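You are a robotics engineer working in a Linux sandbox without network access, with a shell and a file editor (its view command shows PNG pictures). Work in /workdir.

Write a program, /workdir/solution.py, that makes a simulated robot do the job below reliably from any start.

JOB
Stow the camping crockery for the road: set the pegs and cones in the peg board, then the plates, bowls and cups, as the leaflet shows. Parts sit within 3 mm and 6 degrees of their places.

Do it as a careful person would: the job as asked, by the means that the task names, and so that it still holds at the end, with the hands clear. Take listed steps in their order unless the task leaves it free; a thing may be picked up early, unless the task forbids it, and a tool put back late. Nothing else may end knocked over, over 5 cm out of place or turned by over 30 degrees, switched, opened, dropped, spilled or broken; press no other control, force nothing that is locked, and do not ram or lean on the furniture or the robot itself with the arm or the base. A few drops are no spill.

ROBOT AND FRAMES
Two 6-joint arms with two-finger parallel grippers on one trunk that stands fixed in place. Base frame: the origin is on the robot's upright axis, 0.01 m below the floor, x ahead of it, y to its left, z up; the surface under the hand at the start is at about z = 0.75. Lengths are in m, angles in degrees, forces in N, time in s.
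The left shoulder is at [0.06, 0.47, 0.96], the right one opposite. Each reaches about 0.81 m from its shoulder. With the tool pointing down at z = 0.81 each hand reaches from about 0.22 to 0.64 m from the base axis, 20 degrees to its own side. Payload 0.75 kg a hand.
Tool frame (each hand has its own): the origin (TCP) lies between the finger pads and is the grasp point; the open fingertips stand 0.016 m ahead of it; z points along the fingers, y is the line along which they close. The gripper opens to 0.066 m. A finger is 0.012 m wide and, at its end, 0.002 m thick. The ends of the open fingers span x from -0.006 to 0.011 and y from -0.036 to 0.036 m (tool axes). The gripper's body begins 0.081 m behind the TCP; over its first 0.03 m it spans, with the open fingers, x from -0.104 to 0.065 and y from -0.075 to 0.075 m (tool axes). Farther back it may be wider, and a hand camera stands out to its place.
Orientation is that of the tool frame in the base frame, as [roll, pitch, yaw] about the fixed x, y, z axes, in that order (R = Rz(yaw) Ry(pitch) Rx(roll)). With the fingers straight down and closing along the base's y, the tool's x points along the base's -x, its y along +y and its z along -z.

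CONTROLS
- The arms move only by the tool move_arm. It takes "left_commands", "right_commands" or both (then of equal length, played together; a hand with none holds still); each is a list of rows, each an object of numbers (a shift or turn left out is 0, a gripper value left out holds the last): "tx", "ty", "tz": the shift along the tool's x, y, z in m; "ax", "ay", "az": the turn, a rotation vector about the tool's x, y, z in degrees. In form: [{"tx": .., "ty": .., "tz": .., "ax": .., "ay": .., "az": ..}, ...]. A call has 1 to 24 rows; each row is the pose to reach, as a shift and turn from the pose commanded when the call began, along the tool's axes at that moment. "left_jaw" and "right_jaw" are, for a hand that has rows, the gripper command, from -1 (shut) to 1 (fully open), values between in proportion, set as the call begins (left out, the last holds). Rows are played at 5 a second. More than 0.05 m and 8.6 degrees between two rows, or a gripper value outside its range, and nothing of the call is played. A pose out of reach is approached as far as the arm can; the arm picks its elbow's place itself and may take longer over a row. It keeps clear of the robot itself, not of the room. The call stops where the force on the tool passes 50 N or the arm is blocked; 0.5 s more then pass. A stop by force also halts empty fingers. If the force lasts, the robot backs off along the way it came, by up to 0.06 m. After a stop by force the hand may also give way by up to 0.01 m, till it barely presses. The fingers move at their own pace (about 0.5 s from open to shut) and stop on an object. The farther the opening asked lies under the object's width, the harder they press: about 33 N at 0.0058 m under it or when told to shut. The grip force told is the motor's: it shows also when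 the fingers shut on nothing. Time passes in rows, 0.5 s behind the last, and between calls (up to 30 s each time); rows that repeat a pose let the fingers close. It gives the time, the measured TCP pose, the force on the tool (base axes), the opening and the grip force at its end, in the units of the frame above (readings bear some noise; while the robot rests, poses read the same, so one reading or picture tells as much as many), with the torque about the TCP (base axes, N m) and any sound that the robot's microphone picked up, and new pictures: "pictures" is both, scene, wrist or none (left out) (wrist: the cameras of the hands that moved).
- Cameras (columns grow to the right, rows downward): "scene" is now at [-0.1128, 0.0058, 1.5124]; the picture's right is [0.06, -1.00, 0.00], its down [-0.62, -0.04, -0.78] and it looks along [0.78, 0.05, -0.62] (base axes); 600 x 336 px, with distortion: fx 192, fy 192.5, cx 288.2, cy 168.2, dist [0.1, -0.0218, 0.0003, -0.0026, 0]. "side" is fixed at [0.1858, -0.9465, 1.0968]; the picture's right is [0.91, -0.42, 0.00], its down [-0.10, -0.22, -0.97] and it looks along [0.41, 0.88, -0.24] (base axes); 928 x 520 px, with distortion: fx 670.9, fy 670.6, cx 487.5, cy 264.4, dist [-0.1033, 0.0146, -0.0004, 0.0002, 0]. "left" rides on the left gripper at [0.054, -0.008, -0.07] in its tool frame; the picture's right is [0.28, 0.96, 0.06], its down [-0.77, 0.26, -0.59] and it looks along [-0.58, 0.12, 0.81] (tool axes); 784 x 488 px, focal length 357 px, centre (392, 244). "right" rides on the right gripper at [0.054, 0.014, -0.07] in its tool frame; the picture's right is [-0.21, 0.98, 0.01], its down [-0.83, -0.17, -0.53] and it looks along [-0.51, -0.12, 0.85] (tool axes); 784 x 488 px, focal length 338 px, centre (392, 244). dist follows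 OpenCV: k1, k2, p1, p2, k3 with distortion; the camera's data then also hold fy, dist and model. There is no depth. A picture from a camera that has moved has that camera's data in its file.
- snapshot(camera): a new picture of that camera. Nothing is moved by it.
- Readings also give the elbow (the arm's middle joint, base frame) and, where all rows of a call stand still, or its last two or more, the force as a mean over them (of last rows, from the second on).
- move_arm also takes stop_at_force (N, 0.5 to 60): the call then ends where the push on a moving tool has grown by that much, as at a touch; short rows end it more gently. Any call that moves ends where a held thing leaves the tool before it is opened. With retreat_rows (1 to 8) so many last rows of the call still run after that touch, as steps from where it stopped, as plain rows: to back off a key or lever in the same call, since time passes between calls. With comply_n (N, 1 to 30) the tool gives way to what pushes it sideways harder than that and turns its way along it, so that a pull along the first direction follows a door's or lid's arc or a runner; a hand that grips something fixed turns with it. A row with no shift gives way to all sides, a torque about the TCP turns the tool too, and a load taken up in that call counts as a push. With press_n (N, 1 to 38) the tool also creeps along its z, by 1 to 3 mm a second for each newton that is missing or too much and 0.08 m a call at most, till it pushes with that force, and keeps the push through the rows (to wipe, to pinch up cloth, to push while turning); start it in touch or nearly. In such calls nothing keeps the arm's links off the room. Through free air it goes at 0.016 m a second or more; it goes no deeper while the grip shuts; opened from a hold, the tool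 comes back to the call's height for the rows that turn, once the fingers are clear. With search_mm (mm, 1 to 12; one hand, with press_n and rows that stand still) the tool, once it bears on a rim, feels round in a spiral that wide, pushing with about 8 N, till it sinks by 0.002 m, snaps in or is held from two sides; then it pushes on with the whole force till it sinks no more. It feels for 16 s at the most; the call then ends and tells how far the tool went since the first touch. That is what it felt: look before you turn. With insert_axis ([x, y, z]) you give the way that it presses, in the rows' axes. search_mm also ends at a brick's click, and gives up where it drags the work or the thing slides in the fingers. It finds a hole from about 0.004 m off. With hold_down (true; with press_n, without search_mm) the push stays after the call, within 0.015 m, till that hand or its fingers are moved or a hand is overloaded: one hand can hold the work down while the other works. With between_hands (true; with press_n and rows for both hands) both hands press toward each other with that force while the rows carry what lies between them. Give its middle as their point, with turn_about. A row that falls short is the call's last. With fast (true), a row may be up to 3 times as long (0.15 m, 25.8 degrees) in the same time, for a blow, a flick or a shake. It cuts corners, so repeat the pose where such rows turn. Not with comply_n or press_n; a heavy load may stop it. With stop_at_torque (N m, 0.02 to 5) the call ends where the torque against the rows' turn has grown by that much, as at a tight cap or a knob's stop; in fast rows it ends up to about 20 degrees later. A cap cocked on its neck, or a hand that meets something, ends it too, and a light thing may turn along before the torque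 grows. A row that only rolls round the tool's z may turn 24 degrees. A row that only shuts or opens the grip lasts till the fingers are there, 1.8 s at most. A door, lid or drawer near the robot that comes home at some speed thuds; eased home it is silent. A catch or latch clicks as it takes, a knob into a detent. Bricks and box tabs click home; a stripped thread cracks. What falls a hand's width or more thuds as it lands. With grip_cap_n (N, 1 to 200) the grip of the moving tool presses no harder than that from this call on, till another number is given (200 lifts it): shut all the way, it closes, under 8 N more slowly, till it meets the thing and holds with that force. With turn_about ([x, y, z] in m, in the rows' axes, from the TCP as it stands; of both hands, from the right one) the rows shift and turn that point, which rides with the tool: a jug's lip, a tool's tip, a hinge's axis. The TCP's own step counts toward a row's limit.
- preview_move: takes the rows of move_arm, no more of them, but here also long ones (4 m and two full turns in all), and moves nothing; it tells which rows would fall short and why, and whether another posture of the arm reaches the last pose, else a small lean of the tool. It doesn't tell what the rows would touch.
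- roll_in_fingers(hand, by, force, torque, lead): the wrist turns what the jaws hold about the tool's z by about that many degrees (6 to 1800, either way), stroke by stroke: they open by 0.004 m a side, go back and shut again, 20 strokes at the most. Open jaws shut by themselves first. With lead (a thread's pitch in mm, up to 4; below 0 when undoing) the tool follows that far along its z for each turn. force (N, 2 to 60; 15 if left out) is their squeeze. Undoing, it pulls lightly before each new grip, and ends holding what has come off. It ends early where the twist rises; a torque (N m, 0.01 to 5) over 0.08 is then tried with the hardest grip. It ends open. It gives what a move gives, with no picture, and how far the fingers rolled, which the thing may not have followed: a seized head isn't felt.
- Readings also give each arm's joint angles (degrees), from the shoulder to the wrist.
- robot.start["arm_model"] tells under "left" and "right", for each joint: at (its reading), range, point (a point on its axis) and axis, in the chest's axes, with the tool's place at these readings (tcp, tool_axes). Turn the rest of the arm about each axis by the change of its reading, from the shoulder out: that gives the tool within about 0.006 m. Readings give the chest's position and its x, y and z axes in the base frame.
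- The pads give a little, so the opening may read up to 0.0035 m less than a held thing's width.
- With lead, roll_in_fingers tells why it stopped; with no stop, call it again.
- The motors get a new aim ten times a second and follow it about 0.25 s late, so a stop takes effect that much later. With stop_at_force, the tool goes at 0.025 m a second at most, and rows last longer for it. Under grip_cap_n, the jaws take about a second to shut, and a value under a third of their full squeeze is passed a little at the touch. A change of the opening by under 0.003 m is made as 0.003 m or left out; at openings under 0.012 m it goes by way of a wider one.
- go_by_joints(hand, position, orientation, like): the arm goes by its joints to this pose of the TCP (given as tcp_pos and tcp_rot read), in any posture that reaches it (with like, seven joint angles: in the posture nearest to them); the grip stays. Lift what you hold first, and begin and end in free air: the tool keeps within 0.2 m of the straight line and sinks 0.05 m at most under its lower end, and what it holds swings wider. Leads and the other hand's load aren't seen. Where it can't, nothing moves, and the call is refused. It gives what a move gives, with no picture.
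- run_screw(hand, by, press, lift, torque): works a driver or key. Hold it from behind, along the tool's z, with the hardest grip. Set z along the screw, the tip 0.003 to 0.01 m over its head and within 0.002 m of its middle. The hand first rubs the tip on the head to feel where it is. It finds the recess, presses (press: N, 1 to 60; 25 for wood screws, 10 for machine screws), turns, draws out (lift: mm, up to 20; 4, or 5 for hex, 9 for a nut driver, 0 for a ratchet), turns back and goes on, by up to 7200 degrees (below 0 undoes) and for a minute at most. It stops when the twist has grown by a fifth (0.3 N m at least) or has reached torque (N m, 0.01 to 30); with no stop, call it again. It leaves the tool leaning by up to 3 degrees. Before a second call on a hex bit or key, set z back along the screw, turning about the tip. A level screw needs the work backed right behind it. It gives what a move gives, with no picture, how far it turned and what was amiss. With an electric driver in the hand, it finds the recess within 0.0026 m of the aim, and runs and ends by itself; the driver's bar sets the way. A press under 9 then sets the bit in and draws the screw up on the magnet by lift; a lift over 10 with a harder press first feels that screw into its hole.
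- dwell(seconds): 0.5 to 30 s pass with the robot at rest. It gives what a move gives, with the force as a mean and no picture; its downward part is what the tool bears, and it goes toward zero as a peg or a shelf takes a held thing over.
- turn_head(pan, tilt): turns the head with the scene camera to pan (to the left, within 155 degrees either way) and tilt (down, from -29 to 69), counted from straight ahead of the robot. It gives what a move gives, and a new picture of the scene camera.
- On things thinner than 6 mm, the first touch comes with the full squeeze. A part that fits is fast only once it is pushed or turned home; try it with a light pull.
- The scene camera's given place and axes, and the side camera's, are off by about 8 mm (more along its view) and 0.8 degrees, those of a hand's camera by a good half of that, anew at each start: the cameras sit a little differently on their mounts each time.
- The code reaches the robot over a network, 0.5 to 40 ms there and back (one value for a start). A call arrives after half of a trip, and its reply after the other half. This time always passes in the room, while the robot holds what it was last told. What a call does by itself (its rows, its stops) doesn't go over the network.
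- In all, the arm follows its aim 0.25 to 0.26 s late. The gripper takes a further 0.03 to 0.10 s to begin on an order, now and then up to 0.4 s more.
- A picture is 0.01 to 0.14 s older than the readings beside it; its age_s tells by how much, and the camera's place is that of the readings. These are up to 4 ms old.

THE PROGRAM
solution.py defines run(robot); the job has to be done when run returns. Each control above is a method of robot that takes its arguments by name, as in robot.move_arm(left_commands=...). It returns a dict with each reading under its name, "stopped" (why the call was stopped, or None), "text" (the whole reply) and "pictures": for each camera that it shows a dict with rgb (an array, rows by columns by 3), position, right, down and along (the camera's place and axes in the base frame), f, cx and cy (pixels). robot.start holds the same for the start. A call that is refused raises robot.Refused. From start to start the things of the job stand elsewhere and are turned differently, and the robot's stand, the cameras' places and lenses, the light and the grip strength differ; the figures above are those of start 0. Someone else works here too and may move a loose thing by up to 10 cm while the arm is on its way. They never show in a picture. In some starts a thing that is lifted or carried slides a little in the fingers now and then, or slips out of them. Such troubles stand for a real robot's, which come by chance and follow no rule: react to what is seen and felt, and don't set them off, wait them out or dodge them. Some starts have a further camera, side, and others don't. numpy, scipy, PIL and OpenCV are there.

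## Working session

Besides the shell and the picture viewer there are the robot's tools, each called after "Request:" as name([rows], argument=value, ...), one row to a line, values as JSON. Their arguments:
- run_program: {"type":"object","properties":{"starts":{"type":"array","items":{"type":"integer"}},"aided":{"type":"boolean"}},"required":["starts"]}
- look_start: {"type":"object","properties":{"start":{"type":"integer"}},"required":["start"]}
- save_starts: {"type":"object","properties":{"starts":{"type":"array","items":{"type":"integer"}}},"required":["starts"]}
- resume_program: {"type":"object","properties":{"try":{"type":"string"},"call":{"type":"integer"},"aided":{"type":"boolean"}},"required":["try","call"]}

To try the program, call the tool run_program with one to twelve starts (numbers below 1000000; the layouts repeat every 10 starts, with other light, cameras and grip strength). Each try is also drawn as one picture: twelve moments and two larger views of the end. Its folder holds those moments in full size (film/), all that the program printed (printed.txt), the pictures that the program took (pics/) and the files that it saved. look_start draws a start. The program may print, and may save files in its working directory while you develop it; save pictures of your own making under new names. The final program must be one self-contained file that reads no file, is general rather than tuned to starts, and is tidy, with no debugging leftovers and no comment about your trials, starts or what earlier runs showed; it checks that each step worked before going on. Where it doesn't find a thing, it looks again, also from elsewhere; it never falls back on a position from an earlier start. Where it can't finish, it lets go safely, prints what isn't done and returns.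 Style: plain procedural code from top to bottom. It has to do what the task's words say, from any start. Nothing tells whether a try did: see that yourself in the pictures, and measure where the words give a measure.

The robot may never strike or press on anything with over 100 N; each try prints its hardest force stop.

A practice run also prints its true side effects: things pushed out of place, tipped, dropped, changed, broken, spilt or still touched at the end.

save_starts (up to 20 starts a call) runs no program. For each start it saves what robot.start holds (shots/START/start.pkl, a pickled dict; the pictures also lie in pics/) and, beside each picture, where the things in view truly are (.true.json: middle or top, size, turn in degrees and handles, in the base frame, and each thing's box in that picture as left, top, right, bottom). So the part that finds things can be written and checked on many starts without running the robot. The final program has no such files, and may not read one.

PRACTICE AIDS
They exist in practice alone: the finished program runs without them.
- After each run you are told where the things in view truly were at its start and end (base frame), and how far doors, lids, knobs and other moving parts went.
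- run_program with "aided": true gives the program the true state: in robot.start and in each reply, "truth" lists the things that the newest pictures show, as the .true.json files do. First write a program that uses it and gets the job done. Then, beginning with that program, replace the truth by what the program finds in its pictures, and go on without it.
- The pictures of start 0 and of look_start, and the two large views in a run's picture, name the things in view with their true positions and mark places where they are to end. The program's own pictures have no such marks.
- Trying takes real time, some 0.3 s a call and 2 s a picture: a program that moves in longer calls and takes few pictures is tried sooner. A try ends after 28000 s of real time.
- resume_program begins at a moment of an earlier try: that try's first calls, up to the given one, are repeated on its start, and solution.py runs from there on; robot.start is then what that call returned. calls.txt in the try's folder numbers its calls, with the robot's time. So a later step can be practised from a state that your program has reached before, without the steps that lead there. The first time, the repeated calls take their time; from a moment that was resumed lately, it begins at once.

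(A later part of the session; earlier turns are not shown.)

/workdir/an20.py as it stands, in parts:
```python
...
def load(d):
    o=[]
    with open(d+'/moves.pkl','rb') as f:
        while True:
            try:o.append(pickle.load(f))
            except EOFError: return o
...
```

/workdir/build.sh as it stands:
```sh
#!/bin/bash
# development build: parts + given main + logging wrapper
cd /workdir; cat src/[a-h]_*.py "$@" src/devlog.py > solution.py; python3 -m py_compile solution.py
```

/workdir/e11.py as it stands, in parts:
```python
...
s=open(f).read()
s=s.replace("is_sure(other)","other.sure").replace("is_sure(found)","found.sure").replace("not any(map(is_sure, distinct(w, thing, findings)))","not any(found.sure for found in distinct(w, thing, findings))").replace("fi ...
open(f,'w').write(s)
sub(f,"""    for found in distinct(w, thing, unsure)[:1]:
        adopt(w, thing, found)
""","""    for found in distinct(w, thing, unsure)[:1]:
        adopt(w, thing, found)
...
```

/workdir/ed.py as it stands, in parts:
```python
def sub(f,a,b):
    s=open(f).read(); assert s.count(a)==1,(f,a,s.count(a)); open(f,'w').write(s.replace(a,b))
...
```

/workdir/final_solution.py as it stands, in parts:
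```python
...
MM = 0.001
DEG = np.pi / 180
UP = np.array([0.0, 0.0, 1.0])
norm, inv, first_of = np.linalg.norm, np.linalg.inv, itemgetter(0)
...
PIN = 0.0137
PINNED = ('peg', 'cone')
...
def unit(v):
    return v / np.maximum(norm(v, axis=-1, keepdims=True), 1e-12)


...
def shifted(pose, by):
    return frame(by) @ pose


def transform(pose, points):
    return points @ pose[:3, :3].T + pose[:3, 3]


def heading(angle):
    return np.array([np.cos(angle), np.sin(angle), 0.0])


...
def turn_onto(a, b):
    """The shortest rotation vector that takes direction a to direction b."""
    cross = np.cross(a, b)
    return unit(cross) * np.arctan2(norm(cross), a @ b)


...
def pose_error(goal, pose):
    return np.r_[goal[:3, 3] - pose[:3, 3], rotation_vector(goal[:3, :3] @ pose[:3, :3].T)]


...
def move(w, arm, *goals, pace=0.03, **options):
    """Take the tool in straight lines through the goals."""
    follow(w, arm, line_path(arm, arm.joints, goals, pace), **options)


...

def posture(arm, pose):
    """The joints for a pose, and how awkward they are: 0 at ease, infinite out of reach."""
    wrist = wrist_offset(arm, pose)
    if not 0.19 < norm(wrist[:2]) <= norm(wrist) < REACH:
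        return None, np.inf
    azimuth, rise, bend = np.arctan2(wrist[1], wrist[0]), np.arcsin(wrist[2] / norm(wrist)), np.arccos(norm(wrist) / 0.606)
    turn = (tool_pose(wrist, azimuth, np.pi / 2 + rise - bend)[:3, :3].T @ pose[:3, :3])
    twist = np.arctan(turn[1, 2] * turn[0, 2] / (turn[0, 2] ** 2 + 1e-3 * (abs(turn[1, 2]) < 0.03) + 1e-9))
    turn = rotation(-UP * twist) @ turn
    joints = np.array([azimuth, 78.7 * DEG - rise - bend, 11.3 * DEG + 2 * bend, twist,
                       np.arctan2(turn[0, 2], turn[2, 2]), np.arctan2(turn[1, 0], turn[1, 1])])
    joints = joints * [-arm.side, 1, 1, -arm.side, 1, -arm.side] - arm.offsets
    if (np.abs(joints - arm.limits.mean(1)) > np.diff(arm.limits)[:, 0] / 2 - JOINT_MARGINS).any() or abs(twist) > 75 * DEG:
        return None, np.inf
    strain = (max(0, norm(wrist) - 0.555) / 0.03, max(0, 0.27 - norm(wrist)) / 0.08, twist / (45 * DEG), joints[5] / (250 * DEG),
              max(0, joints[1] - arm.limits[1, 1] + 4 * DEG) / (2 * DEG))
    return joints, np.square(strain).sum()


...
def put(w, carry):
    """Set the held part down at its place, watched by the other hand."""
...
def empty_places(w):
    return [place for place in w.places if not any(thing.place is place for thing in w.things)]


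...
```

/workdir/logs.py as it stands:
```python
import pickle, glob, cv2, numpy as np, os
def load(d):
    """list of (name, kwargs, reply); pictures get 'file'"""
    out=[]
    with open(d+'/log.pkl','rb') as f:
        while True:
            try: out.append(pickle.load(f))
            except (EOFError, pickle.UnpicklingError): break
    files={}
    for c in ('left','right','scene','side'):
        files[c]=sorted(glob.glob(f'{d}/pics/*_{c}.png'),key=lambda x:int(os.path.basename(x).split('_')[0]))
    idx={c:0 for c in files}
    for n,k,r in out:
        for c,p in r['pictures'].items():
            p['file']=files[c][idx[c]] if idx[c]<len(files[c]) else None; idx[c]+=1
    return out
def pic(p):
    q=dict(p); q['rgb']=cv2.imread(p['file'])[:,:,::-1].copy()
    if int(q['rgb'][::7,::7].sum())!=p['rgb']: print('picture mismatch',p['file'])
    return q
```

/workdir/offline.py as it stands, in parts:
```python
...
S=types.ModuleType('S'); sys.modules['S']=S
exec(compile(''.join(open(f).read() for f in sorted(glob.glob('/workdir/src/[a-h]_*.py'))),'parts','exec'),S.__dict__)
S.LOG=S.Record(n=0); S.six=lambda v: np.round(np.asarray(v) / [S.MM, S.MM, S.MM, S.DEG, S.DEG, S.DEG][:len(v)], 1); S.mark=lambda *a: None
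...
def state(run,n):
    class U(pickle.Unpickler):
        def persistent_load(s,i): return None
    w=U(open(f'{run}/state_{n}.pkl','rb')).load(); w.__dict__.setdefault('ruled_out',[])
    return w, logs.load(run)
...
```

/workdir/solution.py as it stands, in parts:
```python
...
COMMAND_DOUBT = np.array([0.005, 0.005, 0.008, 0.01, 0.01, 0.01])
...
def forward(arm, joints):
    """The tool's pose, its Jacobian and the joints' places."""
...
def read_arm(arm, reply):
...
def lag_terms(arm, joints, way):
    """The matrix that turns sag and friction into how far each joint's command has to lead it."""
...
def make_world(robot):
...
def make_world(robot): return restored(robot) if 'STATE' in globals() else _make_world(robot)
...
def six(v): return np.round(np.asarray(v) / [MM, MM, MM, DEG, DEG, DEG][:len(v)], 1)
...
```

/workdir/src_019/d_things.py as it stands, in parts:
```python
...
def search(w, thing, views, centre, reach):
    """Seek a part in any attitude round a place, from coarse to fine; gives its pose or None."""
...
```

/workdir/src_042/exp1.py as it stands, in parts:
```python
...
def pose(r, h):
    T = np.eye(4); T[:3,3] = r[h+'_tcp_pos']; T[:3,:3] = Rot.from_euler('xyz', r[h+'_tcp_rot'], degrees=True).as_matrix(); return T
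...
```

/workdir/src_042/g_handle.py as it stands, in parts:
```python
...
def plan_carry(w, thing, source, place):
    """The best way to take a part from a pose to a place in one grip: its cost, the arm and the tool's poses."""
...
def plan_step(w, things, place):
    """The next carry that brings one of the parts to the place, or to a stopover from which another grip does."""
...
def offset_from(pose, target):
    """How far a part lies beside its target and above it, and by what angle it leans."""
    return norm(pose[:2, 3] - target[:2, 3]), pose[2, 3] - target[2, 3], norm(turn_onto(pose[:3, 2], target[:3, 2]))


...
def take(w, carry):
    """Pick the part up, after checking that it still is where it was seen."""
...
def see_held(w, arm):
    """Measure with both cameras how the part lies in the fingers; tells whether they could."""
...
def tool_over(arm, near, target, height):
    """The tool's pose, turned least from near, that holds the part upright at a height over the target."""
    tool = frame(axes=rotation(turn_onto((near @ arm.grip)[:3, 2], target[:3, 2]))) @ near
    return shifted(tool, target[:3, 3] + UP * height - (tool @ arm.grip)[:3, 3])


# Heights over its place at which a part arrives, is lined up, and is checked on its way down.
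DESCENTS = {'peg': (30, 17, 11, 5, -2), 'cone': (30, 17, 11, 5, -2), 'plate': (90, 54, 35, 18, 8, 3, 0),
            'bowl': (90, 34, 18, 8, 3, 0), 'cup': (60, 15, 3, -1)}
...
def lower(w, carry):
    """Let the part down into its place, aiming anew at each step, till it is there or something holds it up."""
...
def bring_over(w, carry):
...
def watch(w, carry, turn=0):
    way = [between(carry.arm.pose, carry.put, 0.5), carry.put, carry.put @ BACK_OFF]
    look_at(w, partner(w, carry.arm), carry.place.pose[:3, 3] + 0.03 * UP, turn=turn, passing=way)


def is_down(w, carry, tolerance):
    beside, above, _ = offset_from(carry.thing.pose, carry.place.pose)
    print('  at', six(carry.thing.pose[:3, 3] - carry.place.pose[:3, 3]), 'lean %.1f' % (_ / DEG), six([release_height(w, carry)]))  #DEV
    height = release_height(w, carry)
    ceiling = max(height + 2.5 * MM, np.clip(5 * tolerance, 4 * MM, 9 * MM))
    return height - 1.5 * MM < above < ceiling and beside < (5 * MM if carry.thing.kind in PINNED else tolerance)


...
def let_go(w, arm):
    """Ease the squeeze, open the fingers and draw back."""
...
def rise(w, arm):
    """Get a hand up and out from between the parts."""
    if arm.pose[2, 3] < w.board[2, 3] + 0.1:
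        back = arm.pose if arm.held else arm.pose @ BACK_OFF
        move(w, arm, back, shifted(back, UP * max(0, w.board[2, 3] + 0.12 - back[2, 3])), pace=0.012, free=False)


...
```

```bash
cd /workdir && cat > an43.py <<'E'
import glob,pickle,sys,numpy as np
np.set_printoptions(suppress=True,precision=2,linewidth=200)
D=np.pi/180
def moves(d):
    f=open(d+'/moves.pkl','rb'); M=[]
    while True:
        try: M.append(pickle.load(f))
        except EOFError: return M
if __name__=='__main__':
  for d in sorted(glob.glob('runs/026*')+glob.glob('runs/031*')+glob.glob('runs/045*')):
    M=moves(d); s=d[5:]
    for arm in ('left','right'):
        m=[x for x in M if x[2]==arm and x[10]]; fine=[x for x in m if np.linalg.norm(x[11][:3]@(x[4][-1]-x[3]))<.02]
        e=np.array([x[5]-x[4][-1] for x in fine])/D
        s+=' %s err %s'%(''.join('%4d'%v for v in 100*m[-1][8][6:]/D),''.join('%3d'%v for v in 100*e.std(0)))
    print(s)
  for x in moves('runs/045_start74'):
    if 49<=x[0]<72 and x[2]=='right' or 264<=x[0]<278: print(x[0],len(x[4]),int(x[10]),'want',(x[4][-1]-x[3])[[0,1,2,4]]/D,'err',(x[5]-x[4][-1])[[0,1,2,4]]/D,'way',x[6][[0,1,2,4]].round().astype(int))
E
python3 an43.py
```

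```text
026_start30   16  92  37  18  20  14 err   7 17 28 18 27 17   17  97  40  16  21  18 err  10 13 23 23 27 26
026_start33   18 106  45  17  20  15 err   4 10 25 27 20 31   11  91  29  10  19  14 err   3 11 34 13 29 14
026_start34   15 100  46  13  17  17 err   5  8 15 30 19 28   17  97  35  16  21  16 err   8 13 30 65 26 66
026_start35   12  94  40  13  17  14 err   7 16 27 24 30 25   16  99  40  11  21  13 err   6 11 18 28 19 34
026_start36    9  93  34  14  18  12 err   6  9 23102 23103   15  97  37  13  20  12 err   6 14 31 23 28 27
026_start38   14  93  44  14  21  14 err   6 17 33 53 28 56   13  93  31  15  24  16 err   7 13 27 19 24 21
026_start39   13  97  39  18  16  17 err   8 14 22 61 17 65   11  98  37  12  23  16 err   9 12 26 47 24 50
026_start41   11  89  29  15  22  20 err   8 18 41 53 28 56   18  89  38  17  29  12 err   8 10 24 20 25 21
031_start42   12  92  50  12  28  13 err   5 13 28 25 30 24   16  95  45  10  17  10 err   5 11 24 39 19 42
031_start43   17 100  36  15  16  13 err   4 13 26 17 24 22   15  92  32  16  19  13 err   7 12 28 25 26 29
031_start47   15  96  34  16  23  16 err   4 14 25 70 26 71   15  97  43  17  17  13 err   8 11 22 56 24 63
031_start49   11  95  34  13  20  14 err   8 11 23 67 26 63   10  97  38  19  20  20 err   8 14 22 50 19 54
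031_start51   10  93  34  15  25  17 err   7 12 27 41 20 48   16  92  39  17  22  16 err   9 11 19 40 20 46
031_start52   11  89  40  17  20  12 err   6 11 26 24 24 32   17  99  48  13  19  15 err   6 10 20 49 23 56
031_start57   16  98  33  13  24  16 err   6 12 16 26 18 29   18  98  42  16  23  12 err   7 14 24 14 24 14
031_start59   16  97  39  15  21  14 err   6 14 36 90 33 96   12  97  36  14  24  13 err   9 15 31 44 27 47
045_start74   13  97  44  17  20  18 err   8 15 26125 32127   13  95  34   5  23   5 err   6 16 30166 26171
045_start76    9  95  31  15  15  13 err   6 17 25 31 21 34   10  88  31   9  26  12 err   7  7 20  6  6 12
49 4 1 want [-0.11  1.24  1.01 -2.9 ] err [ 0.14  0.24 -0.29  0.4 ] way [-1  1 -1 -1]
50 2 1 want [-0.12 -0.24  0.29 -0.4 ] err [ 0.08  0.19 -0.19  0.42] way [-1  1  1 -1]
51 2 1 want [-0.09 -0.19  0.19 -0.42] err [-0.04  0.15 -0.2   0.04] way [-1 -1  1 -1]
52 3 0 want [ 0.01  0.52  0.08 -0.58] err [-0.03 -0.03 -0.09 -0.42] way [-1 -1  1 -1]
53 2 0 want [0.03 0.03 0.09 0.42] err [-0.01 -0.05 -0.04 -0.45] way [ 0  1  1 -1]
54 2 0 want [0.02 0.05 0.04 0.45] err [-0.02 -0.04 -0.11 -0.31] way [1 1 1 1]
57 2 1 want [ 0.02 -0.41 -0.19  1.45] err [-0.01  0.09 -0.33 -0.09] way [1 1 1 1]
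58 2 1 want [ 0.01 -0.09  0.33  0.09] err [-0.04  0.03  0.01 -0.05] way [ 1 -1 -1  1]
59 3 0 want [ 0.03  0.63 -0.13 -0.49] err [ 0.01 -0.27  0.08 -0.26] way [ 1 -1  1  1]
60 2 0 want [ 0.01  0.27 -0.08  0.26] err [-0.   -0.22 -0.06 -0.1 ] way [ 1  1 -1 -1]
61 2 0 want [0.   0.22 0.06 0.1 ] err [-0.   -0.2  -0.07 -0.15] way [ 1  1 -1  1]
64 1 1 want [-0.   -0.35 -0.1   1.07] err [-0.02 -0.32  0.26 -0.37] way [1 1 1 1]
65 2 1 want [ 0.02  0.32 -0.26  0.37] err [ 0.04 -0.09  0.5  -0.35] way [ 1 -1 -1  1]
66 2 1 want [-0.05  0.09 -0.5   0.35] err [ 0.04  0.2  -0.1   0.25] way [ 1  1 -1  1]
67 2 1 want [-0.04 -0.2   0.1  -0.25] err [-0.03  0.19 -0.11 -0.05] way [-1  1 -1  1]
68 2 0 want [ 0.04  0.47 -0.01 -0.49] err [0.07 0.06 0.09 0.18] way [-1 -1  1 -1]
69 2 0 want [-0.06  0.61 -0.24 -0.7 ] err [ 0.04 -0.01  0.27 -0.1 ] way [ 1  1  1 -1]
70 3 0 want [-0.03  0.81 -0.47 -0.5 ] err [ 0.05 -0.13 -0.14 -0.1 ] way [-1  1 -1 -1]
264 3 1 want [-0.02  1.28 -0.43 -1.28] err [ 0.01  0.41 -0.83  0.98] way [ 1  1  1 -1]
265 2 0 want [-0.01  0.2   0.78 -1.54] err [-0.01 -0.1  -0.09 -0.16] way [ 0  1 -1 -1]
266 2 0 want [0.02 0.1  0.09 0.16] err [-0.01 -0.1  -0.1  -0.16] way [ 0  1  1 -1]
267 2 0 want [0.01 0.1  0.1  0.16] err [ 0.01 -0.1  -0.21  0.14] way [0 1 1 1]
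270 2 1 want [ 0.08 -0.49  0.16  0.61] err [-0.11  0.24 -0.27  0.7 ] way [1 1 1 1]
271 2 1 want [ 0.11 -0.24  0.27 -0.7 ] err [-0.1  -0.02 -0.2  -0.05] way [ 1 -1  1  1]
272 2 1 want [0.09 0.02 0.2  0.05] err [-0.11 -0.05  0.36 -0.  ] way [ 1 -1  1 -1]
273 2 1 want [ 0.12  0.05 -0.36  0.  ] err [ 0.07  0.18 -0.38  0.59] way [1 0 1 1]
274 2 0 want [-0.06  0.42  0.32 -1.14] err [ 0.08 -0.06 -0.02 -0.24] way [ 1  1 -1  1]
275 3 0 want [-0.08  0.68 -0.06 -0.3 ] err [ 0.05 -0.17 -0.72  0.09] way [-1  1  1 -1]
276 4 0 want [-0.05  0.17  0.72 -0.09] err [-0.02  0.09 -0.41 -0.39] way [-1  1 -1 -1]
277 2 0 want [ 0.01 -0.09  0.41  0.39] err [-0.05  0.11 -0.62  0.2 ] way [-1  1  1 -1]
```

```bash
cd /workdir && cat > an44.py <<'E'
import glob,re,sys,numpy as np
np.set_printoptions(suppress=True,precision=2,linewidth=200)
num=lambda s: np.array(s.split(),float)
R=[];A=[]
for d in sorted(sum((glob.glob('runs/'+a+'*') for a in sys.argv[1:]),[])):
    try: T=open(d+'/out.txt').read()
    except: continue
    for b in T.split('CARRY')[1:]:
        k=b.split()[1]
        if k not in('white','grey') or 'STOP' in b or 'REST' not in b: continue
        tilt=int(re.search(r'tilt (\d+)',b)[1]); rounds=b.split('\n  at')[1:-1]; R.append((k=='white',tilt,len(rounds)))
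        for r,nx in zip(rounds,b.split('\n  at')[2:]):
            dn=re.findall(r'down \[([^\]]*)\] \[([^\]]*)\] \[([^\]]*)\]',r); st=re.findall(r'settle \[([^\]]*)\]',r)
            if dn and st: A.append((k=='white',tilt,np.hypot(*num(dn[0][1])),num(re.search(r'\[([^\]]*)\]',nx)[1])[2],*num(st[-1]),len(st),*num(dn[0][1])))
R=np.array(R);A=np.array(A)
for k in (1,0):
    for lo,hi in ((0,20),(20,32),(32,44),(44,50),(50,56),(56,90)):
        m=(R[:,0]==k)&(R[:,1]>=lo)&(R[:,1]<hi); a=(A[:,0]==k)&(A[:,1]>=lo)&(A[:,1]<hi)
        if m.any(): print('peg' if k else 'cone',lo,hi,m.sum(),'rounds',np.bincount(R[m,2]),'offset rms %.2f'%np.sqrt((A[a,2]**2).mean()))
for lo in np.arange(0,3,.4):
    a=(A[:,2]>=lo)&(A[:,2]<lo+.4); print('%.1f'%lo,a.sum(),'stuck high',(A[a,3]>10).sum(),'mid',((A[a,3]<=10)&(A[a,3]>4)).sum())
E
python3 an44.py 026 027 031 033 038 045
```

```text
peg 0 20 120 rounds [  1 115   3   1] offset rms 0.78
peg 20 32 76 rounds [ 0 72  2  2] offset rms 0.86
peg 32 44 57 rounds [ 0 51  5  1] offset rms 0.98
peg 44 50 35 rounds [ 0 28  3  4] offset rms 1.28
peg 50 56 21 rounds [ 0 16  2  1  0  2] offset rms 1.13
peg 56 90 11 rounds [0 9 1 1] offset rms 1.11
cone 0 20 52 rounds [ 0 46  5  1] offset rms 0.97
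cone 20 32 24 rounds [ 0 21  3] offset rms 1.07
cone 32 44 5 rounds [0 4 0 1] offset rms 0.98
0.0 116 stuck high 2 mid 1
0.4 184 stuck high 6 mid 3
0.8 79 stuck high 2 mid 2
1.2 31 stuck high 7 mid 3
1.6 16 stuck high 7 mid 0
2.0 17 stuck high 12 mid 1
2.4 6 stuck high 5 mid 0
2.8 2 stuck high 1 mid 0
```

```bash
cd /workdir && sed -n 184,206p src/g_handle.py; ls runs/044_start76/pics | grep png | sed -n 20,40p | tr '\n' ' '; sed -n 34,72p runs/044_start76/calls.txt | tr '\n' ';'; cat ed.py
```

```text
    return (depth + 3 * MM) / wall[1] - NESTING[carry.thing.kind] * w.scale


def lower(w, carry):
    """Let the part down into its place, aiming anew at each step, till it is there or something holds it up."""
    arm, thing, target = carry.arm, carry.thing, carry.place.pose
    heights = np.unique(np.maximum(MM * w.scale * np.array(DESCENTS[thing.kind][1:]), release_height(w, carry)))[::-1]
    height = offset_from(thing.pose, target)[1]
    if thing.kind in PINNED and height > 6 * MM:
        height = heights[0]
    heights = heights[min(np.sum(heights > height + 3 * MM), len(heights) - 2):]
    lead = transform(arm.grip, -UP * PIN * w.scale) if thing.kind in PINNED else middle(w, thing, arm.grip)
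    settle(w, arm, tool_over(arm, carry.put, target, heights[0]), lead, 0.9 * MM)
    for height in heights[1:]:
        for _ in range(3):
            move(w, arm, tool_over(arm, carry.put, target, height), pace=0.003, free=False)
            print('   down', six([height]), six(transform(arm.pose, lead) - target[:3, 3])[:2], six(offset_from(thing.pose, target)[1:2]), arm.force)  #DEV
            if offset_from(thing.pose, target)[1] < max(height, 0) + 2 * MM:
                break
        else:
            return


043_right.png 051_left.png 062_left.png 063_right.png 072_left.png 073_right.png 077_left.png 078_right.png 082_left.png 090_left.png 091_right.png 096_left.png 097_right.png 102_left.png 103_right.png 106_left.png 117_left.png 118_right.png 127_left.png 128_right.png 132_left.png 34 64.8 s snapshot;35 69.8 s move_arm;36 94.8 s move_arm;37 97.6 s move_arm;38 101.6 s move_arm;39 103.7 s move_arm;40 103.7 s snapshot;41 105.5 s move_arm;42 106.4 s move_arm;43 108.1 s move_arm;44 110.0 s move_arm;45 115.5 s move_arm;46 116.6 s move_arm;47 121.5 s move_arm;48 121.5 s snapshot;49 121.6 s snapshot;50 122.8 s move_arm;51 123.7 s move_arm;52 124.6 s move_arm;53 125.5 s move_arm;54 126.4 s move_arm;55 127.5 s move_arm;56 128.6 s move_arm;57 128.6 s snapshot;58 128.6 s snapshot;59 129.8 s move_arm;60 130.9 s move_arm;61 132.8 s move_arm;62 132.8 s snapshot;63 132.8 s snapshot;64 135.7 s move_arm;65 140.4 s move_arm;66 140.4 s snapshot;67 142.2 s move_arm;68 143.9 s move_arm;69 145.8 s move_arm;70 151.2 s move_arm;71 153.2 s move_arm;72 153.2 s snapshot;def sub(f,a,b):
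    s=open(f).read(); assert s.count(a)==1,(f,a,s.count(a)); open(f,'w').write(s.replace(a,b))
def cut(f,a,b,new):
    s=open(f).read(); i=s.index(a); j=s.index(b,i) if b else len(s); open(f,'w').write(s[:i]+new+s[j:])
```

```bash
cd /workdir && python3 - <<'E'
from ed import sub
sub('src/g_handle.py','''    for height in heights[1:]:
        for _ in range(3):
            move(w, arm, tool_over(arm, carry.put, target, height), pace=0.003, free=False)
''','''    for height in heights[1:]:
        goal = tool_over(arm, carry.put, target, height)
        for _ in range(4 if thing.kind in PINNED and NUDGE else 3):
            move(w, arm, goal, pace=0.003, free=False)
''')
sub('src/g_handle.py','''            if offset_from(thing.pose, target)[1] < max(height, 0) + 2 * MM:
                break
''','''            above = offset_from(thing.pose, target)[1]
            if above < max(height, 0) + 2 * MM:
                break
            if thing.kind in PINNED and above > 0.7 * PIN and NUDGE:
                toward_hole = unit((target[:3, 3] - transform(arm.pose, lead)) * [1, 1, 0])
                goal = shifted(goal, 1.5 * MM * toward_hole)
''')
open('src/x_pin.py','w').write('''

# ---- development: many insertions of one peg with a leaning hand, lined up badly on purpose
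NUDGE = 0; MISS = np.zeros(3)
_settle = settle
def settle(w, arm, goal, point, tolerance): _settle(w, arm, shifted(goal, MISS), point, tolerance)
_grips = grips
def grips(w, thing, source, target): return [g for g in _grips(w, thing, source, target) if abs(g[1][0, 2] - np.sin(54 * DEG)) < 0.01]
def stow(w):
    global NUDGE, MISS
    rng = np.random.default_rng(5)
    carry = plan_step(w, [t for t in w.things if t.kind == 'peg'], w.places[0]); carry.is_stack = False
    arm = carry.arm; take(w, carry); bring_over(w, carry); watch(w, carry); see_held(w, arm)
    for k in range(60):
        NUDGE = k % 2; board = w.board
        move(w, arm, shifted(tool_over(arm, carry.put, carry.place.pose, 0.028), rng.normal(0, 0.001, 3)), pace=0.008)
        MISS = heading(rng.uniform(0, 7)) * 1.5 * MM; grip = arm.grip
        print('TRY', k)
        lower(w, carry); see_held(w, arm)
        print('RESULT', NUDGE, '%.1f %.1f %.1f %.0f' % (offset_from(carry.thing.pose, carry.place.pose)[1] / MM, norm(turn_onto(grip[:3, 2], arm.grip[:3, 2])) / DEG, norm((w.board - board)[:3, 3]) / MM, np.arccos(-arm.pose[2, 2]) / DEG))
        MISS = np.zeros(3)
        if is_down(w, carry, MM) and norm(pose_error(tool_over(arm, carry.put, carry.place.pose, 0), carry.put)[3:]) > 3 * DEG:
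            let_go(w, arm); carry = plan_carry(w, carry.thing, carry.thing.pose, carry.place); carry.is_stack = False
            arm = carry.arm; take(w, carry); watch(w, carry)
            move(w, arm, shifted(arm.pose, 0.025 * UP), pace=0.005, free=False); see_held(w, arm)
        else:
            move(w, arm, shifted(arm.pose, 0.02 * UP), pace=0.005, free=False)
''')
E
./build.sh src/x_pin.py
```

```text
(no output)
```

Request:
run_program(starts=[42,47,49,51])

```text
start 42: the program ran to its end; ended at 876 s after 794 calls; force stops 0; side effects: none; picture: runs/046_start42/film.png
truly, at the start (base frame, m): 
truly, at the end (base frame, m): 
l plate at column 2, row 3; the orange bowl at column 5, row 3; the orange bowl at column 5, row 3; the red cup at column 2, row 1; the yellow cup at column 4, row 1; the blue cup at column 6, row 1.
real time 776 cpu 59

start 47: the program ran to its end; ended at 700 s after 617 calls; force stops 0; side effects: none; picture: runs/046_start47/film.png
truly, at the start (base frame, m): 
truly, at the end (base frame, m): 
l plate at column 2, row 3; the orange bowl at column 5, row 3; the orange bowl at column 5, row 3; the red cup at column 2, row 1; the blue cup at column 4, row 1; the yellow cup at column 6, row 1.
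real time 632 cpu 50

start 49: the program ran to its end; ended at 790 s after 723 calls; force stops 0; side effects: none; picture: runs/046_start49/film.png
truly, at the start (base frame, m): 
truly, at the end (base frame, m): 
l plate at column 2, row 3; the orange bowl at column 5, row 3; the orange bowl at column 5, row 3; the yellow cup at column 2, row 1; the blue cup at column 4, row 1; the red cup at column 6, row 1.
real time 715 cpu 50

start 51: the program ran to its end; ended at 589 s after 492 calls; force stops 0; side effects: none; picture: runs/046_start51/film.png
truly, at the start (base frame, m): 
truly, at the end (base frame, m): 
l plate at column 2, row 3; the orange bowl at column 5, row 3; the orange bowl at column 5, row 3; the yellow cup at column 2, row 1; the red cup at column 4, row 1; the blue cup at column 6, row 1.
real time 532 cpu 46
```

```bash
cd /workdir && cat > an45.py <<'E'
import glob,re,sys,numpy as np
for d in sorted(glob.glob('runs/'+sys.argv[1]+'*')):
    T=open(d+'/out.txt').read(); R=np.array([l.split() for l in re.findall(r'RESULT (.*)',T)],float)
    print(d[5:],re.findall('Stopped.*',T),'tilt',R[:,4].min(),R[:,4].max())
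    for k in np.unique(R[:,0]):
        r=R[R[:,0]==k]; print('  ',int(k),len(r),'high',(r[:,1]>10).sum(),'mid',((r[:,1]<=10)&(r[:,1]>4)).sum(),'turn in fingers mean %.2f max %.1f'%(r[:,2].mean(),r[:,2].max()),'board mean %.2f max %.1f'%(r[:,3].mean(),r[:,3].max()))
E
python3 an45.py 046; python3 - <<'E'
import glob,re
n=0
for d in sorted(glob.glob('/workdir/runs/046*')):
    for b in open(d+'/out.txt').read().split('TRY')[1:]:
        m=re.search(r'RESULT 1 (\S+)',b)
        if m and float(m[1])>10 and n<5: n+=1; print(d[-2:],'\n'.join(l[:75] for l in b.split('\n') if 'down' in l or 'RESULT' in l))
E
```

```text
046_start42 [] tilt 53.0 67.0
   0 30 high 17 mid 5 turn in fingers mean 1.21 max 4.5 board mean 0.59 max 4.2
   1 30 high 6 mid 6 turn in fingers mean 0.78 max 2.8 board mean 0.73 max 2.8
046_start47 [] tilt 54.0 58.0
   0 30 high 9 mid 0 turn in fingers mean 0.31 max 1.0 board mean 0.40 max 1.0
   1 30 high 0 mid 0 turn in fingers mean 0.26 max 0.9 board mean 0.50 max 1.5
046_start49 ['Stopped: the arm did not get there.'] tilt 54.0 60.0
   0 29 high 8 mid 1 turn in fingers mean 0.62 max 3.0 board mean 0.27 max 0.9
   1 29 high 1 mid 1 turn in fingers mean 0.68 max 2.8 board mean 0.33 max 1.0
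046_start51 ['Stopped: the arm did not get there.'] tilt 54.0 57.0
   0 21 high 9 mid 0 turn in fingers mean 0.29 max 1.8 board mean 0.42 max 1.2
   1 21 high 6 mid 2 turn in fingers mean 0.32 max 1.2 board mean 0.46 max 1.6
42    down [11.4] [2.4 1. ] [14.4] [2.9 1.4 4. ]
   down [11.4] [0.6 0.5] [14.8] [13.8 11.2 -6.2]
   down [11.4] [-0.6  0. ] [14.] [12.4 11.1 -7.6]
   down [11.4] [-0.3 -1.4] [13.9] [-6.1 -5.5  5. ]
RESULT 1 13.9 0.2 0.1 54
42    down [11.4] [ 3.3 -1.2] [14.4] [1.8 2.3 3.5]
   down [11.4] [ 3.  -0.8] [14.4] [12.5 12.4 -6.1]
   down [11.4] [0.5 0.1] [13.8] [11.6 12.2 -5.7]
   down [11.4] [-1.2 -0.2] [13.3] [12.5 13.3 -7.4]
   down [5.2] [5.8 1.9] [14.4] [-11.1  -9.8   8. ]
   down [5.2] [6.6 1.9] [14.3] [5.9 6.2 6.7]
   down [5.2] [2.8 0. ] [14.2] [11.6 11.2 -5.5]
   down [5.2] [3.2 0.4] [14.1] [-1.  -1.1  6.9]
RESULT 1 14.3 0.1 0.3 56
42    down [11.4] [0.6 0.7] [14.] [1.4 3.4 4. ]
   down [11.4] [-0.7 -0.7] [14.4] [14.8 13.  -7.2]
   down [11.4] [ 0.2 -0.1] [13.1] [-10.  -10.    4.4]
   down [5.2] [2.  0.4] [13.] [-13.8 -12.2  10.1]
   down [5.2] [2.5 0.6] [13.] [2.7 1.9 7. ]
   down [5.2] [2.5 0.5] [12.9] [6.  4.4 6.6]
   down [5.2] [ 1.2 -0.3] [11.1] [16.1 13.9 -6.4]
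RESULT 1 11.2 1.5 0.1 55
42    down [11.4] [ 1.7 -0. ] [13.1] [-17.1 -11.    6.5]
   down [5.2] [4.4 1.7] [13.6] [-11.6  -8.6   9. ]
   down [5.2] [4.3 1.5] [13.5] [2.6 1.2 6.1]
   down [5.2] [ 1.7 -0.1] [11.7] [15.3 12.3 -7.2]
   down [5.2] [ 1.  -1.1] [11.1] [ 9.4  6.3 -1.4]
RESULT 1 11.3 1.8 1.4 60
42    down [11.4] [0.8 0.2] [13.2] [-12.4 -10.    6.9]
   down [5.2] [3.4 2.1] [13.4] [-5.  -5.7 10.1]
   down [5.2] [3.2 1.9] [13.2] [5.9 2.3 7.4]
   down [5.2] [3.  1.9] [13.] [8.9 3.6 7. ]
   down [5.2] [-1.  -1.3] [10.8] [12.1  5.6 -6. ]
RESULT 1 11.2 2.8 2.5 55
```

```bash
cd /workdir && grep -h -B4 STOP runs/046_start{49,51}/out.txt | cut -c1-250; grep -h STOP runs/0{26,27,31,33,38,41,42,43}*/out.txt | grep -v 'left the tool' | cut -c1-230 | head; python3 - <<'E'
import logs,numpy as np
for d in ('runs/046_start49','runs/046_start51'):
    L=logs.load(d)
    for i,(n,k,r) in enumerate(L):
        if 'out of reach' in r.get('text',''):
            a='left' if 'left_commands' in k else 'right'
            print(i,[np.round([v*(1000 if j<3 else 1) for j,v in enumerate(row.values())],1).tolist() for row in k[a+'_commands']][:9],L[i-1][2].get(a+'_joint angles'),r[a+'_joint angles'])
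E
```

```text
RESULT 1 -0.0 0.1 0.5 55
  at [ 0.2 -0.3 -0. ] lean 0.3 [-inf]
TRY 58
   settle [ 2.8  0.9 15.9]
STOP 712 None ["row 1 (row 1: the arm can't take that pose from this posture; short by 0.017 m and 2.0 degrees)"] [10.5] [607.3 -68.5 842.5] 766.8
--
RESULT 1 0.2 0.2 0.4 57
  at [0.4 0.5 0.2] lean 0.2 [-inf]
TRY 42
   settle [-1.8  4.2 12.9]
STOP 481 None ["row 3 (row 3: the arm can't take that pose from this posture; short by 0.007 m and 1.0 degrees)"] [11.6] [585.3 -34.4 847.8] 566.8
STOP 42 None ["row 12 (row 12: the arm can't take that pose from this posture; short by 0.021 m and 1.0 degrees)"] [11.5] [499.6 136.  933.4] 107.9
STOP 1179 None ['row 6 (row 6: joint 6 at its end (1 is at the shoulder); short by 0.005 m and 1.0 degrees)'] [2.2] [440.3 366.7 813.9] 2109.7
STOP 218 None ["row 12 (row 12: the arm can't take that pose from this posture; short by 0.009 m and 1.0 degrees)"] [11.3] [499.8  87.6 914.1] 345.2
712 [[15.6, -0.6, 8.2, 0.6, 1.0, 0.2], [18.1, -0.4, 9.4, 0.7, 1.1, 0.2], [24.3, 0.2, 12.3, 0.8, 1.5, 0.3], [28.4, 0.6, 14.3, 0.8, 1.8, 0.4], [29.9, 0.8, 15.0, 0.9, 1.9, 0.4]] [36.5, 47.9, 0.0, 75.4, 41.7, 0.2, -45.1] [36.5, 47.8, 0.0, 75.5, 41.7, 0.2, -45.1]
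481 [[26.4, -3.3, 8.0, 0.2, 2.3, 0.2], [28.5, -4.0, 8.9, 0.4, 2.3, 0.3], [33.5, -7.2, 11.2, 0.8, 2.3, 0.8], [36.9, -8.3, 12.8, 1.1, 2.4, 0.9], [38.1, -8.8, 13.3, 1.1, 2.4, 0.9]] [40.2, 47.5, 0.0, 74.5, 25.2, 0.3, -26.6] [40.2, 47.7, 0.0, 74.5, 25.5, 0.4, -26.9]
```

```bash
cd /workdir && python3 - <<'E'
from ed import sub
sub('src/g_handle.py',"range(4 if thing.kind in PINNED and NUDGE else 3)","range(4 if thing.kind in PINNED else 3)")
sub('src/g_handle.py'," and NUDGE:",":")
sub('src/x_pin.py',"NUDGE = k % 2; board = w.board","NUDGE = k % 2; board = w.board; DESCENTS['peg'] = [(30, 17, 11, 5, -2), (30, 17, 9.5, 4, -2)][NUDGE]")
sub('src/x_pin.py',"        lower(w, carry); see_held(w, arm)\n","        try: lower(w, carry)\n        except Trouble: continue\n        see_held(w, arm)\n")
E
./build.sh src/x_pin.py
```

```text
(no output)
```

Request:
run_program(starts=[42,51,52,59])

```text
start 42: the program ran to its end; ended at 819 s after 730 calls; force stops 0; side effects: none; picture: runs/047_start42/film.png
truly, at the start (base frame, m): 
truly, at the end (base frame, m): 
l plate at column 2, row 3; the orange bowl at column 5, row 3; the orange bowl at column 5, row 3; the red cup at column 2, row 1; the yellow cup at column 4, row 1; the blue cup at column 6, row 1.
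real time 693 cpu 46

start 51: the program ran to its end; ended at 768 s after 674 calls; force stops 0; side effects: none; picture: runs/047_start51/film.png
truly, at the start (base frame, m): 
truly, at the end (base frame, m): 
l plate at column 2, row 3; the orange bowl at column 5, row 3; the orange bowl at column 5, row 3; the yellow cup at column 2, row 1; the red cup at column 4, row 1; the blue cup at column 6, row 1.
real time 665 cpu 46

start 52: the program ran to its end; ended at 783 s after 701 calls; force stops 0; side effects: none; picture: runs/047_start52/film.png
truly, at the start (base frame, m): 
truly, at the end (base frame, m): 
l plate at column 2, row 3; the orange bowl at column 5, row 3; the orange bowl at column 5, row 3; the red cup at column 2, row 1; the yellow cup at column 4, row 1; the blue cup at column 6, row 1.
real time 688 cpu 45

start 59: the program ran to its end; ended at 337 s after 255 calls; force stops 0; side effects: none; picture: runs/047_start59/film.png
truly, at the start (base frame, m): 
truly, at the end (base frame, m): 
l plate at column 2, row 3; the orange bowl at column 5, row 3; the orange bowl at column 5, row 3; the yellow cup at column 2, row 1; the blue cup at column 4, row 1; the red cup at column 6, row 1.
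real time 283 cpu 33
```

```bash
cd /workdir && python3 an45.py 047; grep -c STOP runs/047*/out.txt
```

```text
047_start42 [] tilt 52.0 57.0
   0 30 high 6 mid 3 turn in fingers mean 0.93 max 4.3 board mean 0.27 max 1.1
   1 30 high 3 mid 1 turn in fingers mean 0.95 max 3.7 board mean 0.27 max 1.1
047_start51 [] tilt 54.0 57.0
   0 30 high 2 mid 0 turn in fingers mean 0.15 max 0.8 board mean 0.35 max 0.9
   1 30 high 2 mid 0 turn in fingers mean 0.22 max 0.8 board mean 0.34 max 1.2
047_start52 [] tilt 53.0 57.0
   0 30 high 1 mid 0 turn in fingers mean 0.31 max 2.0 board mean 0.22 max 1.4
   1 30 high 2 mid 0 turn in fingers mean 0.24 max 1.3 board mean 0.26 max 1.1
047_start59 ['Stopped: the arm did not get there.'] tilt 54.0 57.0
   0 9 high 0 mid 1 turn in fingers mean 0.83 max 2.2 board mean 0.20 max 0.5
   1 8 high 0 mid 0 turn in fingers mean 0.39 max 0.9 board mean 0.25 max 0.4
runs/047_start42/out.txt:0
runs/047_start51/out.txt:0
runs/047_start52/out.txt:0
runs/047_start59/out.txt:1
```

```bash
cd /workdir && grep -h -B3 STOP runs/047_start59/out.txt | cut -c1-200; cat > an46.py <<'E'
from an43 import *
R=[]
for d in sorted(sum((glob.glob('runs/0%s*'%a) for a in (26,27,31,33,38,45,46,47)),[])):
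    try: M=moves(d)
    except: continue
    for x in M:
        if x[10] and np.linalg.norm(x[11][:3]@(x[4][-1]-x[3]))<.02:
            e=x[11][:3]@(x[5]-x[4][-1]); tilt=np.degrees(np.arccos(abs(x[11][5,5])))
            R.append((tilt,x[5][4]/D,1000*np.hypot(*e[:2]),1000*abs(e[2])))
R=np.array(R)
for t0,t1 in ((0,30),(30,44),(44,51),(51,57),(57,90)):
    s='tilt %d-%d '%(t0,t1)
    for a,b in ((-90,-10),(-10,-3),(-3,3),(3,10),(10,20),(20,120)):
        r=R[(R[:,0]>=t0)&(R[:,0]<t1)&(R[:,1]>=a)&(R[:,1]<b)]
        if len(r)>5: s+='| j5 %d..%d n%d %.2f '%(a,b,len(r),np.sqrt((r[:,2]**2).mean()))
    print(s)
E
python3 an46.py; cat resume.sh
```

```text
  at [ 0.3  0.4 -0. ] lean 0.5 [-inf]
  put 248 0.97 0.61 11+0[-0.1 -0.3 -0.1] 2+0[0.1 0.1 0.2]
  before grip 251 [-0.2 -0.6 -0.5  0.1  0.  -0. ] 0.97 0.58
STOP 252 None ["row 6 (row 6: the arm can't take that pose from this posture; short by 0.004 m and 0.0 degrees)"] [28.4] [603.2 -69.1 811.1] 323.5
tilt 0-30 | j5 10..20 n31 1.38 | j5 20..120 n1314 1.15 
tilt 30-44 | j5 -90..-10 n13 1.61 | j5 -10..-3 n23 1.43 | j5 -3..3 n27 1.44 | j5 3..10 n11 1.12 | j5 10..20 n11 1.24 | j5 20..120 n738 1.24 
tilt 44-51 | j5 -90..-10 n7 1.72 | j5 10..20 n45 1.48 | j5 20..120 n85 1.04 
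tilt 51-57 | j5 -90..-10 n18 1.27 | j5 -10..-3 n22 1.56 | j5 -3..3 n361 1.20 | j5 3..10 n619 1.21 | j5 10..20 n312 0.93 
tilt 57-90 | j5 -90..-10 n61 1.47 | j5 -10..-3 n12 1.04 | j5 -3..3 n110 1.37 | j5 3..10 n21 1.13 | j5 10..20 n47 0.93 
#!/bin/bash
# usage: resume.sh rundir call main.py
cd /workdir; ./build.sh $3
python3 - <<PY
import base64,zlib
open('solution.py','a').write("FIRST = $2\nSTATE = %r\n"%base64.b64encode(zlib.compress(open('$1/state_$2.pkl','rb').read())).decode())
PY
```

```bash
cd /workdir && python3 - <<'E'
from ed import sub
sub('src/g_handle.py',"'peg': (30, 17, 11, 5, -2), 'cone': (30, 17, 11, 5, -2)","'peg': (30, 17, 9.5, 4, -2), 'cone': (30, 17, 9.5, 4, -2)")
sub('src/g_handle.py','''    """Let the part down into its place, aiming anew at each step, till it is there or something holds it up."""''','''    """Let the part down in steps till it is in its place or held up; a pin that lands on the rim is slid toward its hole."""''')
open('src/x_stuck.py','w').write('''

def run_(robot):
    w = make_world(robot)
    for arm in w.arms:
        read_arm(arm, w.robot.start)
        arm.command = forward(arm, arm.joints + lag_terms(arm, arm.joints, 0 * arm.way) @ arm.lag)[0]
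        arm.doubt[:6, :6] += np.diag((2 * COMMAND_DOUBT) ** 2)
    arm = min(w.arms, key=lambda a: a.gap); thing = [t for t in w.things if t.kind == 'peg'][0]
    arm.held, arm.grip, arm.held_gap, thing.holder = thing, np.eye(4), arm.gap, arm
    pose = arm.pose
    for k in range(6):
        try:
            if k % 2: move(w, arm, pose)
            else: rise(w, arm)
            print('ok', k, six(arm.pose[:3, 3]), np.degrees(arm.joints))
        except Trouble as t: print(k, t)
_run = run_
''')
E
ls runs/046_start{49,51}/state*; ./resume.sh runs/046_start49 35 && cat src/x_stuck.py >> solution.py
```

```text
ls: cannot access 'runs/046_start49/state*': No such file or directory
ls: cannot access 'runs/046_start51/state*': No such file or directory
Traceback (most recent call last):
  File "<stdin>", line 2, in <module>
FileNotFoundError: [Errno 2] No such file or directory: 'runs/046_start49/state_35.pkl'
```

Request:
resume_program(try="046_start49", call=712)

```text
start 49: the program ran to its end; ended at 767 s after 0 calls; force stops 0; side effects: crock peg1 is still touched; picture: runs/048_start49/film.png
truly, at the start (base frame, m): 
truly, at the end (base frame, m): 

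real time 0 cpu 0
```

```bash
cd /workdir && cut -c1-200 runs/048*/out.txt
```

```text
Traceback (most recent call last):
  File "solution.py", line 1868, in run
    try: _run(LOG)
         ~~~~^^^^^
  File "solution.py", line 1799, in run
    w = make_world(robot)
  File "solution.py", line 1852, in make_world
    def make_world(robot): return restored(robot) if 'STATE' in globals() else _make_world(robot)
                                                                               ~~~~~~~~~~~^^^^^^^
  File "solution.py", line 1239, in make_world
    w = Record(robot=robot, arms=[make_arm(robot.start, name) for name in ('left', 'right')], random=np.random.default_rng(0),
                                  ~~~~~~~~^^^^^^^^^^^^^^^^^^^
  File "solution.py", line 130, in make_arm
    arm.mount = arm.given_mount = inv(arm.reading) @ camera_frame(start['pictures'][name])
                                                                  ~~~~~~~~~~~~~~~~~^^^^^^
KeyError: 'left'
```

```bash
cd /workdir && n=$(ls runs/031_start49/state_* | sed 's/.*state_//; s/.pkl//' | sort -n | head -1) && ./resume.sh runs/031_start49 $n && cat src/x_stuck.py >> solution.py && echo $n
```

```text
35
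```

Request:
resume_program(try="046_start49", call=712)

```text
start 49: the program ran to its end; ended at 778 s after 6 calls; force stops 0; side effects: crock peg1 is still touched; picture: runs/049_start49/film.png
truly, at the start (base frame, m): 
truly, at the end (base frame, m): 
5 the arm did not get there
real time 8 cpu 0
```

```bash
cd /workdir && cut -c1-200 runs/049*/out.txt
```

```text
ok 0 [607.  -70.5 885. ] [ 36.    42.96  75.6   15.59   4.89 -19.41]
ok 1 [608.6 -69.2 849.4] [ 36.35  47.08  75.52  18.87   0.42 -22.23]
ok 2 [608.4 -70.2 878.2] [ 36.24  43.87  75.43   6.7    3.79 -10.1 ]
ok 3 [606.9 -68.2 842.5] [36.6  47.73 75.5   4.51  0.1  -7.49]
ok 4 [608.6 -68.6 885.1] [36.65 43.32 75.6  -7.6   3.21  4.8 ]
STOP 41 None ["row 5 (row 5: the arm can't take that pose from this posture; short by 0.007 m and 0.0 degrees)"] [10.5] [609.6 -69.3 856.9] 778.2
5 the arm did not get there
```

```bash
cd /workdir && cat > an47.py <<'E'
from offline import *
import contextlib,io,re
out=[]
for run in sys.argv[1:]:
    run='runs/'+run; s=run[-2:]+':'
    for n in sorted(int(f.split('_')[-1][:-4]) for f in glob.glob(run+'/state_*.pkl')):
        with contextlib.redirect_stdout(io.StringIO()):
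            w,L=state(run,n); w.__dict__.setdefault('leaflet',None)
            if not S.empty_places(w): continue
            p=S.empty_places(w)[0]; ts=[t for t in w.things if t.colour==p.colour and not t.place and t.pose is not None]
            if not ts: continue
            c=S.plan_step(w,ts,p)
        j=[np.degrees(S.posture(c.arm,x)[0][4]) for x in (c.take,c.put)]; tilt=np.degrees(np.arccos(-c.put[2,2]))
        if min(map(abs,j))<12: s+=' %s t%.0f j%.0f/%.0f c%.1f;'%(p.colour[0],tilt,*j,c.cost)
    print(s)
E
R="031_start42 031_start43 031_start49 031_start51 031_start59 045_start74 045_start76"; python3 an47.py $R; python3 - <<'E'
from ed import sub
import glob
f=[f for f in glob.glob('src/[a-h]_*.py') if 'def posture' in open(f).read()][0]
sub(f,"max(0, joints[1] - arm.limits[1, 1] + 4 * DEG) / (2 * DEG))","max(0, joints[1] - arm.limits[1, 1] + 4 * DEG) / (2 * DEG), max(0, 9 * DEG - abs(joints[4])) / (6 * DEG))")
E
echo new; python3 an47.py $R
```

```text
42: w t60 j4/-4 c1.1; w t30 j2/41 c0.3; w t30 j5/36 c0.1; w t66 j-1/-26 c1.6; t t31 j-11/56 c1.0;
43: w t30 j6/37 c0.1; w t48 j11/21 c0.7; w t36 j3/39 c0.9; g t42 j-10/30 c1.2; g t42 j-10/30 c1.2; t t31 j10/61 c0.8;
49: w t48 j18/12 c0.6; w t42 j-3/23 c0.4; w t54 j12/-10 c1.0; g t24 j7/41 c0.1; g t24 j7/41 c0.1;
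51: w t36 j2/32 c0.2; w t66 j-0/-30 c2.4; w t42 j-1/37 c2.0; w t48 j-4/24 c1.1; t t31 j-6/57 c0.9; t t31 j-6/57 c0.9;
59: w t48 j18/12 c0.6; w t42 j-8/30 c0.8; w t42 j-3/23 c0.4; w t54 j12/-10 c0.9; g t24 j7/41 c0.1; g t24 j8/41 c0.1;
74: w t60 j2/-3 c1.0; w t30 j8/40 c0.1; w t60 j7/-16 c1.7; w t54 j-25/11 c0.8; g t30 j9/41 c0.6;
76: w t36 j-5/32 c0.2; w t36 j-2/30 c0.2; g t30 j5/38 c0.2;
new
42: w t54 j-37/12 c1.2; w t72 j-11/-36 c2.1;
43: w t48 j11/21 c0.7; g t42 j-10/30 c1.2; g t42 j-10/30 c1.2; t t31 j10/61 c0.8;
49: w t48 j18/12 c0.6; w t36 j7/35 c0.5; w t54 j12/-10 c1.0; g t24 j7/41 c0.2; g t24 j7/41 c0.2;
51: w t30 j11/43 c0.4; w t48 j-12/25 c2.3;
59: w t48 j18/12 c0.6; w t36 j7/35 c0.5; w t54 j12/-10 c1.0; g t24 j8/41 c0.2;
74: w t54 j13/8 c1.4; w t30 j8/40 c0.1; w t60 j7/-16 c2.2; w t54 j-25/11 c0.8; g t30 j9/41 c0.6;
76: w t30 j8/42 c0.3;
```

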